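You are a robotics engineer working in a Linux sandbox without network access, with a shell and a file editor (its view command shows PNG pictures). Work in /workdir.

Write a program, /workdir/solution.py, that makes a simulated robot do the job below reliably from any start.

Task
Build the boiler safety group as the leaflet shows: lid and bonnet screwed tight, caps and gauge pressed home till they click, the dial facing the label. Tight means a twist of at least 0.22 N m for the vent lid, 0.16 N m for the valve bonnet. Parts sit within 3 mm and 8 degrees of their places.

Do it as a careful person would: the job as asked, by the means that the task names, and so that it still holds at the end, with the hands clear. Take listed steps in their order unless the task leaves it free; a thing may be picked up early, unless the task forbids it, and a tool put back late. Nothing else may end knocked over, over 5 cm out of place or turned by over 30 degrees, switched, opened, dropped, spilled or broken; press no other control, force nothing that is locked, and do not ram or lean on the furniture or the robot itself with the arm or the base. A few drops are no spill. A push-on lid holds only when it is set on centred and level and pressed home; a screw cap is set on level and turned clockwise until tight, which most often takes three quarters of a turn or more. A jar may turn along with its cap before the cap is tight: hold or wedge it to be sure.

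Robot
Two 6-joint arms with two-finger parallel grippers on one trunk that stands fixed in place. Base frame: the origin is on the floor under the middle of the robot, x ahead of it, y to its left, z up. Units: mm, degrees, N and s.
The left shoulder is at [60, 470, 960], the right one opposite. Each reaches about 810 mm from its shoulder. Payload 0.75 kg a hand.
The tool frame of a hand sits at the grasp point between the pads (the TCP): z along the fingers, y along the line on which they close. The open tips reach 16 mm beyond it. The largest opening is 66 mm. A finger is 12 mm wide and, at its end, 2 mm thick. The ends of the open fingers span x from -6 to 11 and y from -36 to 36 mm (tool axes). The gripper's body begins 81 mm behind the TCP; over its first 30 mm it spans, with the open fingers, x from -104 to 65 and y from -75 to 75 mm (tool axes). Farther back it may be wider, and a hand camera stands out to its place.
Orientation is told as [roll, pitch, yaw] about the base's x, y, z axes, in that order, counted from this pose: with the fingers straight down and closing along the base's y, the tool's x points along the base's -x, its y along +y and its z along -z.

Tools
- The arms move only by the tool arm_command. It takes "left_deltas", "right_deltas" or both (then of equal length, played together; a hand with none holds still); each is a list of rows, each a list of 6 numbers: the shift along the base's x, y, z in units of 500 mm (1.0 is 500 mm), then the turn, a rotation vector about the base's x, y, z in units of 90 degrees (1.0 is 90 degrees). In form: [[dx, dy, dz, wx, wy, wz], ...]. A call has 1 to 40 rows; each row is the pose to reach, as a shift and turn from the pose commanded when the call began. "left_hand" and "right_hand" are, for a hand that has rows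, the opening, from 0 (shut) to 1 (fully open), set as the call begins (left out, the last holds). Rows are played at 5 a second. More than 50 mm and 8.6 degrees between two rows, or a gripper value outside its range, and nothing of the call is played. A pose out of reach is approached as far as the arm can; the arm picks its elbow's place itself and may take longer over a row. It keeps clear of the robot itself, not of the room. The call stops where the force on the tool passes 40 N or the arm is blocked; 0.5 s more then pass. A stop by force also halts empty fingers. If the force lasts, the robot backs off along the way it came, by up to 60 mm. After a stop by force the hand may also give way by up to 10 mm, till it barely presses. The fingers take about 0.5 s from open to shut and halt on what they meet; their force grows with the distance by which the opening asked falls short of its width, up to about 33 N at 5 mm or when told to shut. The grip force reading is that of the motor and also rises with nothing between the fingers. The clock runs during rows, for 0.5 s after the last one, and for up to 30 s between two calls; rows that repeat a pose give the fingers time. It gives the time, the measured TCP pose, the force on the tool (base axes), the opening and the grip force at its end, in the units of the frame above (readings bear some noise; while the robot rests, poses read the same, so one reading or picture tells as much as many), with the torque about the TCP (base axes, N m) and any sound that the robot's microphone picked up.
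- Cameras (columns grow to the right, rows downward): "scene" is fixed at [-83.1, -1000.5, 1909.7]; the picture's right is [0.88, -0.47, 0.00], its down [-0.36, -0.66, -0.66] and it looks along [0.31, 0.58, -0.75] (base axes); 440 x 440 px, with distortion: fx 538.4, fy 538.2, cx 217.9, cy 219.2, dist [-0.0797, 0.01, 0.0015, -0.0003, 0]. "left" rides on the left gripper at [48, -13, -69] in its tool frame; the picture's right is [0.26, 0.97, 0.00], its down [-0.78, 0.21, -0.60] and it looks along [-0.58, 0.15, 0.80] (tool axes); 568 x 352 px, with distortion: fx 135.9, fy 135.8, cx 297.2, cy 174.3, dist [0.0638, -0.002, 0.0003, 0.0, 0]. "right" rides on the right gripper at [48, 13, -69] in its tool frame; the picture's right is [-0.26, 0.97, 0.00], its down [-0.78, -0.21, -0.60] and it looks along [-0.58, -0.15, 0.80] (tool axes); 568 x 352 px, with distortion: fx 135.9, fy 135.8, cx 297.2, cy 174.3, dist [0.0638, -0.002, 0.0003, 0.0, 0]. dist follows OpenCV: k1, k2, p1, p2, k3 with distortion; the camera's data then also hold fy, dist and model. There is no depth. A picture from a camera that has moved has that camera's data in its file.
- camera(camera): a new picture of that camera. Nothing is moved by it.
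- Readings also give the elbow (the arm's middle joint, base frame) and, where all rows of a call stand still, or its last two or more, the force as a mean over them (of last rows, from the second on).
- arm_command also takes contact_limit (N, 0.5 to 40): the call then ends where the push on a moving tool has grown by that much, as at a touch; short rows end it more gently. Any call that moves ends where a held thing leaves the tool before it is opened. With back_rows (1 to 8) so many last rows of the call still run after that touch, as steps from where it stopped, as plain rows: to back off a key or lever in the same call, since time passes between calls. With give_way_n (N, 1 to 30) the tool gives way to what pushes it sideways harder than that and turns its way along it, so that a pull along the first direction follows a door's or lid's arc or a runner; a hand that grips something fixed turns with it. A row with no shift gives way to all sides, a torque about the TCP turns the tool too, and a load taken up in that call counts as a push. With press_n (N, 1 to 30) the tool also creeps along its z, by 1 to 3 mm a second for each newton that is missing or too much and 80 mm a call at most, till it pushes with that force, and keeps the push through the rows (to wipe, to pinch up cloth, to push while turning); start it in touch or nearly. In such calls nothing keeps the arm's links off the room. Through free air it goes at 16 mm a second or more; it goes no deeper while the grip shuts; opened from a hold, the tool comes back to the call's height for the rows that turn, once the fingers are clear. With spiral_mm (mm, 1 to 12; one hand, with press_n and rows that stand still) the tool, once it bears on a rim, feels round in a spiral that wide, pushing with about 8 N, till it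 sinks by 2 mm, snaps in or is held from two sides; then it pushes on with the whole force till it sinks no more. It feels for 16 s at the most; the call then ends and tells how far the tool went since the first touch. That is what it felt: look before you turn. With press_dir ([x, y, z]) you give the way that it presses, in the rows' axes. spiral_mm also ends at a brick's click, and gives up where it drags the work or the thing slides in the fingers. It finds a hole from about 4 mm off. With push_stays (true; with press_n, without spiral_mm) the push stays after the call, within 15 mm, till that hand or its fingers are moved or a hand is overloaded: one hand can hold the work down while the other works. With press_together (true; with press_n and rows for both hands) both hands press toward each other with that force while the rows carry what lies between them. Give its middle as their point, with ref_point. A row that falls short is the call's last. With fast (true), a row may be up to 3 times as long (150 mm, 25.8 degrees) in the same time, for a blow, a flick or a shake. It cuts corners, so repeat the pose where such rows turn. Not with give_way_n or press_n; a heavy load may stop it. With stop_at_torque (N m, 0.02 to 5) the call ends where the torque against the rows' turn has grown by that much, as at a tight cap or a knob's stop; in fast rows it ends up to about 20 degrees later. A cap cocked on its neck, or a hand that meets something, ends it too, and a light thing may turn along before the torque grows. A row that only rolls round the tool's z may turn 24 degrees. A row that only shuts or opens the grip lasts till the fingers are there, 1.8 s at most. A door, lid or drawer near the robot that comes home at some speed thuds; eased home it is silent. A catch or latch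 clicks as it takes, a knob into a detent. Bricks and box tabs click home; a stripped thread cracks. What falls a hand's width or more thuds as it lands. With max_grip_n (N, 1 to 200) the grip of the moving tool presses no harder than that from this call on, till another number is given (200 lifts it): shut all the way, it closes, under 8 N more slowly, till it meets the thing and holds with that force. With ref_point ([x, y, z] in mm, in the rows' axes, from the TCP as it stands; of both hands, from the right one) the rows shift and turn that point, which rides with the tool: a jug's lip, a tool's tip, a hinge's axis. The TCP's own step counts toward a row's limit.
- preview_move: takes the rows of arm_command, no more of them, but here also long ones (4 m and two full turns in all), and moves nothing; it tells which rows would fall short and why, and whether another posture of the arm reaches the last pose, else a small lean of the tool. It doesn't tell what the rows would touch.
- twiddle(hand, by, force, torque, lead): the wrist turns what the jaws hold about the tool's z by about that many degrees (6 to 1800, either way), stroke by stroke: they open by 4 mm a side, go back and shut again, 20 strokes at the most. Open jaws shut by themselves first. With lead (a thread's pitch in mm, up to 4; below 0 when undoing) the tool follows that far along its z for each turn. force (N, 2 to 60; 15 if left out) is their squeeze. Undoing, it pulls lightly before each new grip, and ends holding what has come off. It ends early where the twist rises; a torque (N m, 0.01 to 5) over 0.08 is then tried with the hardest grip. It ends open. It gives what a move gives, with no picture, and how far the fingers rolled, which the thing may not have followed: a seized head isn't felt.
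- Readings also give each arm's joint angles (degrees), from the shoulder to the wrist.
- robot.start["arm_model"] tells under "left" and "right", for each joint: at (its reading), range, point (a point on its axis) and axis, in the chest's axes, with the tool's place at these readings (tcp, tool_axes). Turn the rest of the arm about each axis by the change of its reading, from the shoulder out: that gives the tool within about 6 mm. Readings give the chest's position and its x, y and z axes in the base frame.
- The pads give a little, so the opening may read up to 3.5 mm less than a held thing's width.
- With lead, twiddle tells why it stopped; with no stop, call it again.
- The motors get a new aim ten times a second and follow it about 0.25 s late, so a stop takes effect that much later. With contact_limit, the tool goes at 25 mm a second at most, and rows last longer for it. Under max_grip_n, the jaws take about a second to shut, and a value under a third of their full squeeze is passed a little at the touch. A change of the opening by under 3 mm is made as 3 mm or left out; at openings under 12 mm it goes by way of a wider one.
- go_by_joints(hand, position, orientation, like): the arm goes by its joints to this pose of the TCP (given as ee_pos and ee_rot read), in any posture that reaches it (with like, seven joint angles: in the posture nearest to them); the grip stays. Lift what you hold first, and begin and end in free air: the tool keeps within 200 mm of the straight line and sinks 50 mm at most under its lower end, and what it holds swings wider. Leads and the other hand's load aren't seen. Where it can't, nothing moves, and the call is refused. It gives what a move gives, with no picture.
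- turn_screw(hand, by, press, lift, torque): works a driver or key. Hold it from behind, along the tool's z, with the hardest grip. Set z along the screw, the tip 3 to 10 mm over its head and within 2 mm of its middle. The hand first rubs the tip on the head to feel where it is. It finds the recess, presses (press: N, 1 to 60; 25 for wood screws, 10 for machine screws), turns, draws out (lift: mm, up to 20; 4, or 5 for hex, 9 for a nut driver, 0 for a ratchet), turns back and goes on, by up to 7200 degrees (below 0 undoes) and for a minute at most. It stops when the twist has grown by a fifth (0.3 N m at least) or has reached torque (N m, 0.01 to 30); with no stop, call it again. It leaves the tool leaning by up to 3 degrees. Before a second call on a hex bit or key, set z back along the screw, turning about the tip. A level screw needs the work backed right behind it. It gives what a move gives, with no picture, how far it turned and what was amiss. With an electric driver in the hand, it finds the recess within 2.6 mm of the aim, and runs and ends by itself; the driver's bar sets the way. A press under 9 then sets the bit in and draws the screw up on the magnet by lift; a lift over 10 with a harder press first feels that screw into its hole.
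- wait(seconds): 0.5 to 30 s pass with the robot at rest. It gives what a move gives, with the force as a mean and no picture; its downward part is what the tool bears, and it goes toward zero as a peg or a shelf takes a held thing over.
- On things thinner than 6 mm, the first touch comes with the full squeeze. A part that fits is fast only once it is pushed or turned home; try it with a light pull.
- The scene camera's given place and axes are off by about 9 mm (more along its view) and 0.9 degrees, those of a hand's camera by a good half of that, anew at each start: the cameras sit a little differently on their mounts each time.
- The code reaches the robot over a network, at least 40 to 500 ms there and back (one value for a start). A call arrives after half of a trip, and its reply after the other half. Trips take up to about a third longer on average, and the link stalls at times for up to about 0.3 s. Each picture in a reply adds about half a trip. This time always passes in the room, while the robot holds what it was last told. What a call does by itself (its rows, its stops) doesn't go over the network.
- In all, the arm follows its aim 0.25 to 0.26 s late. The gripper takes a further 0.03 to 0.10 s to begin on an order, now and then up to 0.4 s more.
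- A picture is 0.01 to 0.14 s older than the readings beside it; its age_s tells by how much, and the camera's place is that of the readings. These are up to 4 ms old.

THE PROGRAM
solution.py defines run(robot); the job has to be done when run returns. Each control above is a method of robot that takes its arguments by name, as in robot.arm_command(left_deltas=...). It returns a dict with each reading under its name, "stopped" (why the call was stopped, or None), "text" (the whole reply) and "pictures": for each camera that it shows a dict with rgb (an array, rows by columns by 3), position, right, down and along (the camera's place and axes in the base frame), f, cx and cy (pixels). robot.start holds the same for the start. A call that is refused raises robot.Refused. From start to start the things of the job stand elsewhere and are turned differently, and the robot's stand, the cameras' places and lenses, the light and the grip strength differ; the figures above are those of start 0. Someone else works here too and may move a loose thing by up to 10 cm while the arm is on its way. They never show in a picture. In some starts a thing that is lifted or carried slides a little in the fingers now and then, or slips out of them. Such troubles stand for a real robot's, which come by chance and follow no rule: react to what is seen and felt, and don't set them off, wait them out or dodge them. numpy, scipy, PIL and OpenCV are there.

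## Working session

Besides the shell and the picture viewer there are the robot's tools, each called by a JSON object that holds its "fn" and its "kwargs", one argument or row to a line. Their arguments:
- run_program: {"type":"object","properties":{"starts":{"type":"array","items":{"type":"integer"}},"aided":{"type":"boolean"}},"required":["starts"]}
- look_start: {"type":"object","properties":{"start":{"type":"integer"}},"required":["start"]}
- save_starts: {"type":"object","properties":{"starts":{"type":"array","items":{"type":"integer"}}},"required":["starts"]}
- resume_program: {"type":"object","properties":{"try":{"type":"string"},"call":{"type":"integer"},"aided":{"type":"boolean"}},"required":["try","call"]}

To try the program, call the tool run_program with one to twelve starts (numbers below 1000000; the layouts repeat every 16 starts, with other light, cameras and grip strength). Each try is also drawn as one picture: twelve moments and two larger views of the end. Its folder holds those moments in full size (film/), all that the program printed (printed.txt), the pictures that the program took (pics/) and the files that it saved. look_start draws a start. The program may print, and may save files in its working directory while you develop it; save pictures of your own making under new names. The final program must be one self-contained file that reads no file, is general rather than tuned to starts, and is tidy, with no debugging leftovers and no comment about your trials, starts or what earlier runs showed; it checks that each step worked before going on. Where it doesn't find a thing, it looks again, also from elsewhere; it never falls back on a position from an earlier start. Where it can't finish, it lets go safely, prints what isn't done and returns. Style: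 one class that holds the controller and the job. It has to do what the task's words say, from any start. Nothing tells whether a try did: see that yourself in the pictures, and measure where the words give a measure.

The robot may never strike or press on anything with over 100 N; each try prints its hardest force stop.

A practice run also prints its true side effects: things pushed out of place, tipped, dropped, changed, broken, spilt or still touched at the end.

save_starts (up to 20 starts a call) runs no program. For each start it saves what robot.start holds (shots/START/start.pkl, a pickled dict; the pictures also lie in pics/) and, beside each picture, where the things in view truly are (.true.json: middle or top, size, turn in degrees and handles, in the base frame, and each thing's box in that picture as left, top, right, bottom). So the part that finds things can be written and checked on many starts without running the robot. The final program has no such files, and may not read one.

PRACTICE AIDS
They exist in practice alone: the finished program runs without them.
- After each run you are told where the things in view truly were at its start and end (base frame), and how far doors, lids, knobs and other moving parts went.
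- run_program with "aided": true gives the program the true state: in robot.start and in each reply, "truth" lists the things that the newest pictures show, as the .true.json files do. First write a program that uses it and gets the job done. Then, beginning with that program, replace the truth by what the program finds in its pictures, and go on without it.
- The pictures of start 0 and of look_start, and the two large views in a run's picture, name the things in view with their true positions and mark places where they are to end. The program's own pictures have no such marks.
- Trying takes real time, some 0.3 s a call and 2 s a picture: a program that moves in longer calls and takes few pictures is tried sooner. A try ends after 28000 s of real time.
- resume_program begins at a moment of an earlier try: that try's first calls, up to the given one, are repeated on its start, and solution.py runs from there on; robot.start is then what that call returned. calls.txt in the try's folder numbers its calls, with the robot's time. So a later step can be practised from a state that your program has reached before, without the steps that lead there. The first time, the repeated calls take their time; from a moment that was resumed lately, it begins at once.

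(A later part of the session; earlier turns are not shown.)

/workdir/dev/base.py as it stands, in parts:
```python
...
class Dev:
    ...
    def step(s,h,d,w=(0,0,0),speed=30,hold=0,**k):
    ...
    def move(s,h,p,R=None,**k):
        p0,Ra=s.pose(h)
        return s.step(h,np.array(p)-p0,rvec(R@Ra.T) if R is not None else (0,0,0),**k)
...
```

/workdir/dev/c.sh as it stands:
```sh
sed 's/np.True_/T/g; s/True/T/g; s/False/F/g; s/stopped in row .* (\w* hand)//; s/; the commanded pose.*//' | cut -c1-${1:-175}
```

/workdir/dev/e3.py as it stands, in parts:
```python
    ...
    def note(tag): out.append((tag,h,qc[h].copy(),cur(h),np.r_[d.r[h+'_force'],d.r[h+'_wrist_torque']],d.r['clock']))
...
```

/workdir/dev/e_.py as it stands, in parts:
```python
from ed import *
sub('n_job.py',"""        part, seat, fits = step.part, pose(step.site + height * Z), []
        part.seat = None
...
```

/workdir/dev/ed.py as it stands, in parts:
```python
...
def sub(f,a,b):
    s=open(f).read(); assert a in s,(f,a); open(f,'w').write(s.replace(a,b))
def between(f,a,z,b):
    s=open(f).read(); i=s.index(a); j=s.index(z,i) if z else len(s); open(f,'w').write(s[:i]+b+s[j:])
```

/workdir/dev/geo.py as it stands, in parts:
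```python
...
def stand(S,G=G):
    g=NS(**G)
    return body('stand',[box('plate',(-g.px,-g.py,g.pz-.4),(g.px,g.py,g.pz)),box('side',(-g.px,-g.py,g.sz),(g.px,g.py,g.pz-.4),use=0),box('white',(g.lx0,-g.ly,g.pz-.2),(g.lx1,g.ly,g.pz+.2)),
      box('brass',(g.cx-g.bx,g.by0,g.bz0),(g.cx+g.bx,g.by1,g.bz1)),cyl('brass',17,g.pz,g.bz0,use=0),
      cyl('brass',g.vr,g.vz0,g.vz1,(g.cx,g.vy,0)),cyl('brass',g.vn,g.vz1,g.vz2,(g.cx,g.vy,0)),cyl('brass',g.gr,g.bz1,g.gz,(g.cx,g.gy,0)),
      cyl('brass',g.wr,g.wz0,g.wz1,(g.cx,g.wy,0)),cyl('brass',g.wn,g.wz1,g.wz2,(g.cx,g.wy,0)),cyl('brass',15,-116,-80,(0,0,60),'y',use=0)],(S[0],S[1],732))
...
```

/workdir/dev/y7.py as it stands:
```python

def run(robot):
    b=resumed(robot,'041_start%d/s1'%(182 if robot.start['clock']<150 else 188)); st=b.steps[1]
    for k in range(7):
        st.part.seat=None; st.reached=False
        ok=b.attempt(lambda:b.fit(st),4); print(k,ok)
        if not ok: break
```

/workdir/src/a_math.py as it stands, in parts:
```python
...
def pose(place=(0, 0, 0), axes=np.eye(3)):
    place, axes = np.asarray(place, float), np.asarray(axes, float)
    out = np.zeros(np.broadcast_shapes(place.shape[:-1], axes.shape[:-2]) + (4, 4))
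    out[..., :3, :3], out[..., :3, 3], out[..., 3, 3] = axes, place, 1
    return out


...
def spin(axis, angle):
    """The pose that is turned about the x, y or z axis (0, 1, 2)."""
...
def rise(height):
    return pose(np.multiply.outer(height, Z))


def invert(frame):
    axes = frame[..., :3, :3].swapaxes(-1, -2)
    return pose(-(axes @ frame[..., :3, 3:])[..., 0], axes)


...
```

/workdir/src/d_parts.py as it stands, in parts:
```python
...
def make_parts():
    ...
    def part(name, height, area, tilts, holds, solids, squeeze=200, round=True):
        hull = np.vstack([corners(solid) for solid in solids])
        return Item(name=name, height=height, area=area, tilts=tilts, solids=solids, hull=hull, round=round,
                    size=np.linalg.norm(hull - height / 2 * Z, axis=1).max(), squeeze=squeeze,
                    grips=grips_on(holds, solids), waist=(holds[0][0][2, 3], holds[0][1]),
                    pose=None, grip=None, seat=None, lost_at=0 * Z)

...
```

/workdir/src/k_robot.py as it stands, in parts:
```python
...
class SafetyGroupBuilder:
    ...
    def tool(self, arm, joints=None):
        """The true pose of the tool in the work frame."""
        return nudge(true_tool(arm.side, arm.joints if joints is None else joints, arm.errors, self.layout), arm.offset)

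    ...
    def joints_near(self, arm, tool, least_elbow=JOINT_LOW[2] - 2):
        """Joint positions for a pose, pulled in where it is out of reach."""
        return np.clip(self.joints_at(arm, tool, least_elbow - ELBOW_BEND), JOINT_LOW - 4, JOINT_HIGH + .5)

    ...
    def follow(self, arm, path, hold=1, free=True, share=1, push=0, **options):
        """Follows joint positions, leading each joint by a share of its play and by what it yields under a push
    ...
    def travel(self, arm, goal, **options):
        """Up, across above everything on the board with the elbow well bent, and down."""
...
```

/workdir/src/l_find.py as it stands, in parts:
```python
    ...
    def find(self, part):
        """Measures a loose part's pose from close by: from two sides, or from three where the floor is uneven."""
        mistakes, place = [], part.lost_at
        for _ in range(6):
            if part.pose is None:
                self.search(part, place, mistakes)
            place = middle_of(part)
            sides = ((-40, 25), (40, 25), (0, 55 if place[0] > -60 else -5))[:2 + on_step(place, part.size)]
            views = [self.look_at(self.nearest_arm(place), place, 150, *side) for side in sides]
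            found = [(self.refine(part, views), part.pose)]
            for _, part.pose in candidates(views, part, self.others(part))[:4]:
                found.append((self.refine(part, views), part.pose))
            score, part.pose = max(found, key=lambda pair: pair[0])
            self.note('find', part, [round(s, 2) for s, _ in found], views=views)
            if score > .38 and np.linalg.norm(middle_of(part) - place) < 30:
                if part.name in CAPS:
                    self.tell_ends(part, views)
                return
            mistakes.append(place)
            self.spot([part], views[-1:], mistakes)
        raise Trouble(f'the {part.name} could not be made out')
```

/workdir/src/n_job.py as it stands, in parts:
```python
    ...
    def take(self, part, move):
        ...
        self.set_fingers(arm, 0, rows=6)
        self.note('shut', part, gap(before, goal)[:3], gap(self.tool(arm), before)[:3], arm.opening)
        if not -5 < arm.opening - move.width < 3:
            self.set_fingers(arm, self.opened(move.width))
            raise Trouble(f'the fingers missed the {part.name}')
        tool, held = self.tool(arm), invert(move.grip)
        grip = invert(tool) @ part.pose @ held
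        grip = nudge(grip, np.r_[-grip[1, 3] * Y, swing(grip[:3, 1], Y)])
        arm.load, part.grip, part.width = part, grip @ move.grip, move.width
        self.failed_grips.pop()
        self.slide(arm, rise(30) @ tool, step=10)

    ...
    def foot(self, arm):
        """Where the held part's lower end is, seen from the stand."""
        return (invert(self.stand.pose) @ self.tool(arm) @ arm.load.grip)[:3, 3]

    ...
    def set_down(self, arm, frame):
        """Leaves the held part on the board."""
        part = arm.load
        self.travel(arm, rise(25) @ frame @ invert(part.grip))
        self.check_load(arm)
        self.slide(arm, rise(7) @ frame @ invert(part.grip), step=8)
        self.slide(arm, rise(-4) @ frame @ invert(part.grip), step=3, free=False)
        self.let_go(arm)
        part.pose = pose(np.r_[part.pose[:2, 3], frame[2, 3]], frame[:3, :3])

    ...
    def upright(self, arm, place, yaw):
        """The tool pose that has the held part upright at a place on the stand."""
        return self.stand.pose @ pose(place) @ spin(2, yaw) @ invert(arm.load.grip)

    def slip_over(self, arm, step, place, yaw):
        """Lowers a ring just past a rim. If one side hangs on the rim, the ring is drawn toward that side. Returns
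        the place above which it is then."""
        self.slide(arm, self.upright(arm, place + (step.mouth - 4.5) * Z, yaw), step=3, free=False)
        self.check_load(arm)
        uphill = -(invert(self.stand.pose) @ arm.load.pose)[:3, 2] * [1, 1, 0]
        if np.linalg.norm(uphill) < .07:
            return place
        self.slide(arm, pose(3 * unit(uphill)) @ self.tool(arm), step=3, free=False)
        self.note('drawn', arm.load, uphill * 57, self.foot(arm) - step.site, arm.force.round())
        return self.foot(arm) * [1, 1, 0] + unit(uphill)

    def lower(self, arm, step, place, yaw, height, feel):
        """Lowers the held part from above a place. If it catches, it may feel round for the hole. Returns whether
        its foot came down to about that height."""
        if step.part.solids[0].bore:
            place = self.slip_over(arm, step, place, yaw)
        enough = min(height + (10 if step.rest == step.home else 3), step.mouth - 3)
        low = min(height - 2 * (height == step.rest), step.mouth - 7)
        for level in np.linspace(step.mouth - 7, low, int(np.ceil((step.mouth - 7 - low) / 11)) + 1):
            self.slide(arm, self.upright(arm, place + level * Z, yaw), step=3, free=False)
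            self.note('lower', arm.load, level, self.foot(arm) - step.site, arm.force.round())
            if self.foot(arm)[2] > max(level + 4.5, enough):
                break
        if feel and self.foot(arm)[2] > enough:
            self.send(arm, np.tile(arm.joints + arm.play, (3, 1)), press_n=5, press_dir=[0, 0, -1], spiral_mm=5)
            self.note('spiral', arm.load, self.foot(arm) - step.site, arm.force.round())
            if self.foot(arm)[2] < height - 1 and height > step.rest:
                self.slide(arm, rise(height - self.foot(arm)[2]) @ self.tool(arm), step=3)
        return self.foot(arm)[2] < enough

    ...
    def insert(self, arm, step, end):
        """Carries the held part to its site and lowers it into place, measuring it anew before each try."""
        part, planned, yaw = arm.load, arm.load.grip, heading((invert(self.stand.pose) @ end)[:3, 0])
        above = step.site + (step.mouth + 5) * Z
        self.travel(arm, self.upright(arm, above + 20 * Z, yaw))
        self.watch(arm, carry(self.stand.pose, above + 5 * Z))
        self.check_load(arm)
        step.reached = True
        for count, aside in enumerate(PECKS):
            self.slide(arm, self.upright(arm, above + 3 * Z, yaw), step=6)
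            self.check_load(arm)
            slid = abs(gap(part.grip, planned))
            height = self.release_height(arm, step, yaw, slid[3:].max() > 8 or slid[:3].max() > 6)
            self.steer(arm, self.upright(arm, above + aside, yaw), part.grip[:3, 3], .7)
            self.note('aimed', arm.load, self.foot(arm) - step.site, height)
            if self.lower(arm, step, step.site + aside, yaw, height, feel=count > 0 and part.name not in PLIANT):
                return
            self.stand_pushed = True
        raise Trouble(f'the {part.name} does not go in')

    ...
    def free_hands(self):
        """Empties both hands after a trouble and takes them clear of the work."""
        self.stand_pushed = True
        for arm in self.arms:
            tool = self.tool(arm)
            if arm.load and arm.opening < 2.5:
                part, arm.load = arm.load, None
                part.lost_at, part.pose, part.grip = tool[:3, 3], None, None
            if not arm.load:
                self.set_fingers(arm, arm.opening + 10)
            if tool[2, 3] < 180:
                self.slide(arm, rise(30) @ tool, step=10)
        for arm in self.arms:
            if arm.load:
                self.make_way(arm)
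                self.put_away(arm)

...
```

```bash
cd /workdir/runs; awk '$1>462' 048_start182/notes.txt | sed 's/ washer//; s/(\[[^)]*) (\[/([/; s/seat .*) \[/seat [/' | sh ../dev/c.sh 150 | head -12; cd ../dev; cat > e1.py <<'EOF'
from ed import *
between('n_job.py',"    def slip_over(self","    def lower(self",'''    def wiggle_down(self, arm, place, yaw):
        """Lowers a ring in small circles over a rim at that place, so that no side of it stays on the rim."""
        share = np.linspace(0, 1, 33)[:, None]
        places = place + 1.5 * spin(2, 4 * 360 * share[:, 0])[:, :3, 0] + (2 - 8 * share) * Z
        self.follow(arm, self.joints_near(arm, self.upright(arm, places, yaw)), hold=0, free=False)
        self.note('wiggled', arm.load, self.foot(arm) - place, arm.force.round())

''')
sub('n_job.py',"            place = self.slip_over(arm, step, place, yaw)\n","            self.wiggle_down(arm, place + step.mouth * Z, yaw)\n")
# a lost part is first looked for where it last rested or was set on
sub('d_parts.py',"seat=None, lost_at=0 * Z)","seat=None, last_rest=None)")
sub('l_find.py',"mistakes, place = [], part.lost_at","mistakes, place = [], 0 * Z")
sub('n_job.py',"part.lost_at, part.pose, part.grip = tool[:3, 3], None, None","part.pose, part.grip = part.last_rest, None")
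sub('n_job.py',"arm.load, part.grip, part.width = part, grip @ move.grip, move.width","arm.load, part.grip, part.width, part.last_rest = part, grip @ move.grip, move.width, part.pose")
sub('n_job.py',"        step.reached = True\n","        step.reached, part.last_rest = True, self.stand.pose @ pose(step.site + step.rest * Z) @ spin(2, yaw)\n")
sub('n_job.py',"""        self.travel(arm, rise(25) @ frame @ invert(part.grip))
""","""        self.travel(arm, rise(25) @ frame @ invert(part.grip))
        part.last_rest = frame
""")
sub('n_job.py','''"""Empties both hands after a trouble and takes them clear of the work."""''','''"""Empties both hands after a trouble and takes them clear of the work. A part that has slipped out is first
        looked for where it was last taken or brought."""''')
EOF
python e1.py; python mk.py rec.py dbg.py y7.py
```

```text
467 704 find (0.44)  |T [-1.0 74.0 89.0] err [0.5 0.6 1.1] foot 88.0 tilt 0/1
469 709 take right w 50 cost 30 lean 30 T score 0.46 [0.5 0.0 -0.6]  |T [-1.0 74.0 89.0] err [0.9 0.7 0.6] foot 88.0 tilt 0/1
475 719 shut [2.7 1.7 -0.8] [-0.5 0.2 0.6] 47.7  |T [1.0 75.0 90.0] err [-1.1 -0.3 -0.4] foot 88.0 tilt 1/1
477 723 TROUBLE  the fibre slipped out of the fingers 
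600 951 TROUBLE  the fibre is nowhere to be seen 
722 1180 TROUBLE  the fibre is nowhere to be seen 
845 1412 TROUBLE  the fibre is nowhere to be seen 
```

{"fn": "resume_program", "kwargs": {
  "try": "041_start182",
  "call": 72,
  "aided": true
}}

```text
start 182: the program ran to its end; ended at 798 s after 397 calls; force stops 0; side effects: none; picture: runs/049_start182/film.png
truly, at the start (base frame, mm): float middle [376.0, 27.0, 744.0], turned -47.0 degrees; fibre washer middle [483.0, 210.0, 741.0], turned -90.0 degrees; valve spindle middle [516.0, -351.0, 762.0], turned 10.0 degrees; spring middle [423.0, -246.0, 749.0], turned 51.0 degrees; spring collar middle [406.0, -150.0, 736.0], turned -78.0 degrees; vent lid middle [635.0, 269.0, 748.0], turned 62.0 degrees; vent cap middle [443.0, 117.0, 739.0], turned -164.0 degrees; valve bonnet middle [687.0, -105.0, 750.0], turned -9.0 degrees; valve cap middle [460.0, -350.0, 741.0], turned 89.0 degrees; pressure gauge middle [678.0, 190.0, 744.0], turned -154.0 degrees; safety group stand middle [523.0, -80.0, 782.0], turned -90.0 degrees; safety group kit board middle [553.0, -80.0, 735.0], turned -90.0 degrees
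truly, at the end (base frame, mm): float middle [522.0, -6.0, 816.0], turned -106.0 degrees; fibre washer middle [522.0, -5.0, 821.0], turned 25.0 degrees; valve spindle middle [516.0, -351.0, 762.0], turned 10.0 degrees; spring middle [423.0, -246.0, 749.0], turned 51.0 degrees; spring collar middle [406.0, -150.0, 736.0], turned -78.0 degrees; vent cap middle [443.0, 117.0, 739.0], turned -164.0 degrees; valve bonnet middle [688.0, -102.0, 750.0], turned 60.0 degrees; valve cap middle [460.0, -350.0, 741.0], turned 89.0 degrees; pressure gauge middle [678.0, 190.0, 744.0], turned -154.0 degrees; safety group stand middle [523.0, -80.0, 782.0], turned -90.0 degrees; safety group kit board middle [553.0, -80.0, 735.0], turned -90.0 degrees; leaflet middle [858.0, -36.0, 853.0], turned -85.0 degrees; blue thermometer middle [648.0, 424.0, 743.0], turned -90.0 degrees; air vent middle [710.0, 424.0, 762.0], turned -90.0 degrees; square parts block middle [679.0, 460.0, 733.0], turned -90.0 degrees
Trouble: the fibre washer slipped out of the fingers.
Trouble: the fibre washer slipped out of the fingers.
Trouble: the fibre washer does not sit right.
0 True
Trouble: the fibre washer does not sit right.
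1 True
2 True
Trouble: the fibre washer has slid in the fingers.
3 True
4 True
5 True
6 True
```

```bash
cd /workdir/runs; d=$(ls -d 0*_start182 | tail -1); echo $d; grep " aimed \| wiggled \| seat \|TROUBLE" $d/notes.txt | sed 's/ washer//; s/seat .*) \[/seat [/; s/ err \[[^]]*\]//' | sh ../dev/c.sh 110 | cut -d' ' -f1,3- | head -60
```

```text
049_start182
88 TROUBLE  the fibre slipped out of the fingers 
114 TROUBLE  the fibre slipped out of the fingers 
150 aimed [-0.0 -2.0 106.9] 92  |T [-1.0 72.0 109.0] foot 107.0 tilt 179/0
151 wiggled [0.2 0.1 -4.1] [4.0 -5.0 -2.0]  |T [0.0 75.0 98.0] foot 87.0 tilt 163/0
157 seat [-0.4 0.7 8.0 -11.7 -9.7 0.6]  |T [-1.0 75.0 97.0] foot 85.0 tilt 163/15
157 TROUBLE  the fibre does not sit right 
165 seat [-0.3 0.4 7.7 -12.5 -12.3 -0.1]  |T [-1.0 75.0 97.0] foot 85.0 tilt 163/17
190 aimed [-1.0 0.7 104.8] 92  |T [-1.0 75.0 107.0] foot 105.0 tilt 180/0
191 wiggled [2.1 -0.6 -2.2] [1.0 -0.0 -2.0]  |T [2.0 74.0 100.0] foot 93.0 tilt 171/0
199 aimed [0.4 0.0 105.6] 92  |T [0.0 74.0 107.0] foot 100.0 tilt 170/9
200 wiggled [0.2 -0.1 -6.4] [5.0 -6.0 -1.0]  |T [0.0 75.0 96.0] foot 93.0 tilt 176/0
206 seat [-0.1 -0.6 0.6 -0.5 -0.2 -0.0]  |T [0.0 74.0 89.0] foot 88.0 tilt 180/1
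231 aimed [2.0 1.5 108.5] 92  |T [2.0 77.0 110.0] foot 108.0 tilt 179/1
232 wiggled [0.5 0.1 -6.5] [-6.0 -7.0 5.0]  |T [0.0 74.0 97.0] foot 85.0 tilt 163/0
238 seat [-0.3 -0.3 7.8 12.1 -10.6 0.1]  |T [0.0 74.0 97.0] foot 85.0 tilt 163/16
238 TROUBLE  the fibre does not sit right 
246 seat [-0.1 -0.2 7.7 11.1 -12.1 0.0]  |T [0.0 74.0 97.0] foot 85.0 tilt 163/16
268 aimed [-0.3 -0.4 104.9] 92  |T [0.0 74.0 106.0] foot 104.0 tilt 179/0
269 wiggled [-0.8 -0.1 -5.9] [-3.0 -5.0 4.0]  |T [0.0 75.0 96.0] foot 85.0 tilt 164/0
275 seat [0.1 0.1 0.8 -0.5 0.7 0.0]  |T [0.0 75.0 89.0] foot 88.0 tilt 180/1
302 aimed [0.5 2.2 108.2] 92  |T [1.0 77.0 110.0] foot 108.0 tilt 179/1
303 wiggled [-1.0 -0.6 -8.2] [-6.0 -5.0 0.0]  |T [-1.0 74.0 94.0] foot 90.0 tilt 176/0
309 seat [-0.3 -0.5 1.1 -0.3 0.8 -0.0]  |T [0.0 74.0 89.0] foot 88.0 tilt 180/1
332 TROUBLE  the fibre has slid in the fingers 
365 aimed [-0.4 0.1 105.4] 92  |T [-1.0 75.0 107.0] foot 105.0 tilt 179/1
366 wiggled [-0.9 -0.5 -10.9] [-5.0 -7.0 -0.0]  |T [-1.0 74.0 91.0] foot 89.0 tilt 178/1
372 seat [-0.1 0.2 0.7 0.4 0.3 -0.0]  |T [0.0 75.0 89.0] foot 88.0 tilt 180/0
399 aimed [0.6 1.1 108.1] 92  |T [0.0 76.0 110.0] foot 108.0 tilt 179/0
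400 wiggled [0.4 0.3 -8.8] [-8.0 -8.0 1.0]  |T [0.0 75.0 93.0] foot 87.0 tilt 171/1
406 seat [-0.3 0.0 0.8 -0.2 1.2 0.0]  |T [-1.0 75.0 89.0] foot 88.0 tilt 180/1
433 aimed [0.6 0.2 104.8] 92  |T [0.0 76.0 106.0] foot 104.0 tilt 179/0
434 wiggled [0.5 -0.0 -8.4] [-6.0 -6.0 1.0]  |T [0.0 75.0 94.0] foot 91.0 tilt 179/0
440 seat [-0.1 0.2 0.8 -0.5 0.8 0.0]  |T [0.0 75.0 89.0] foot 88.0 tilt 180/1
462 aimed [0.6 -0.2 105.6] 92  |T [0.0 75.0 107.0] foot 105.0 tilt 179/1
463 wiggled [-1.0 -0.6 -6.2] [-6.0 -4.0 0.0]  |T [-1.0 75.0 96.0] foot 94.0 tilt 179/0
469 seat [-0.2 -0.1 0.7 0.3 0.1 -0.0]  |T [-1.0 75.0 89.0] foot 88.0 tilt 180/0
```

```bash
cd /workdir; ls; ls src dev | head -150; wc -l src/*
```

```text
dev
pics
runs
shots
solution.py
solution_044.py
src
src_bak_035
src_bak_039
src_bak_044
start0
tools_montage.py
v
dev:
G.pkl
L.py
P.pkl
S.pkl
V.pkl
_lib.py
a1.py
a2.py
a3.py
a4.py
a5.py
a6.py
a7.py
a8.py
a9.py
an.py
b1.py
b2.py
b3.py
b4.py
b5.py
b6.py
b7.py
b8.py
b9.py
base.py
c.sh
c1.py
c2.py
c3.py
c4.py
cams.pkl
d1.py
d10.py
d2.py
d3.py
d4.py
d5.py
d6.py
d7.py
d8.py
d9.py
dbg.py
e1.py
e2.py
e3.py
e_.py
ed.py
edges.py
f1.py
f2.py
f3.py
fing.pkl
fing.py
g1.py
g2.py
g3.py
g4.py
g5.py
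g6.py
g7.py
g8.py
g9.py
geo.py
h1.py
kin.py
m.py
mk.py
mm.py
mounts.pkl
mv.py
mv_035_start160.pkl
mv_035_start161.pkl
mv_035_start162.pkl
mv_035_start164.pkl
mv_035_start165.pkl
mv_035_start167.pkl
mv_035_start172.pkl
mv_035_start174.pkl
o1.txt
o2.txt
pc.py
plat.pkl
pm.py
q1.py
q2.py
q3.py
q4.py
rec.py
replay.py
rows.pkl
rp.py
seq.py
sp.py
standp.pkl
standviews.pkl
surv.pkl
t.py
t0.py
t2.py
u1.py
u2.py
u3.py
vis.py
x1.py
x2.py
x3.py
x4.py
xh.py
y1.py
y2.py
y3.py
y4.py
y5.py
y6.py
y7.py
y8.py
y9.py

src:
a_math.py
b_shapes.py
c_edges.py
d_parts.py
e_find.py
k_robot.py
l_find.py
m_plan.py
n_job.py
z_run.py
   175 src/a_math.py
    70 src/b_shapes.py
   277 src/c_edges.py
   151 src/d_parts.py
   151 src/e_find.py
   388 src/k_robot.py
   107 src/l_find.py
   115 src/m_plan.py
   400 src/n_job.py
     4 src/z_run.py
  1838 total
```

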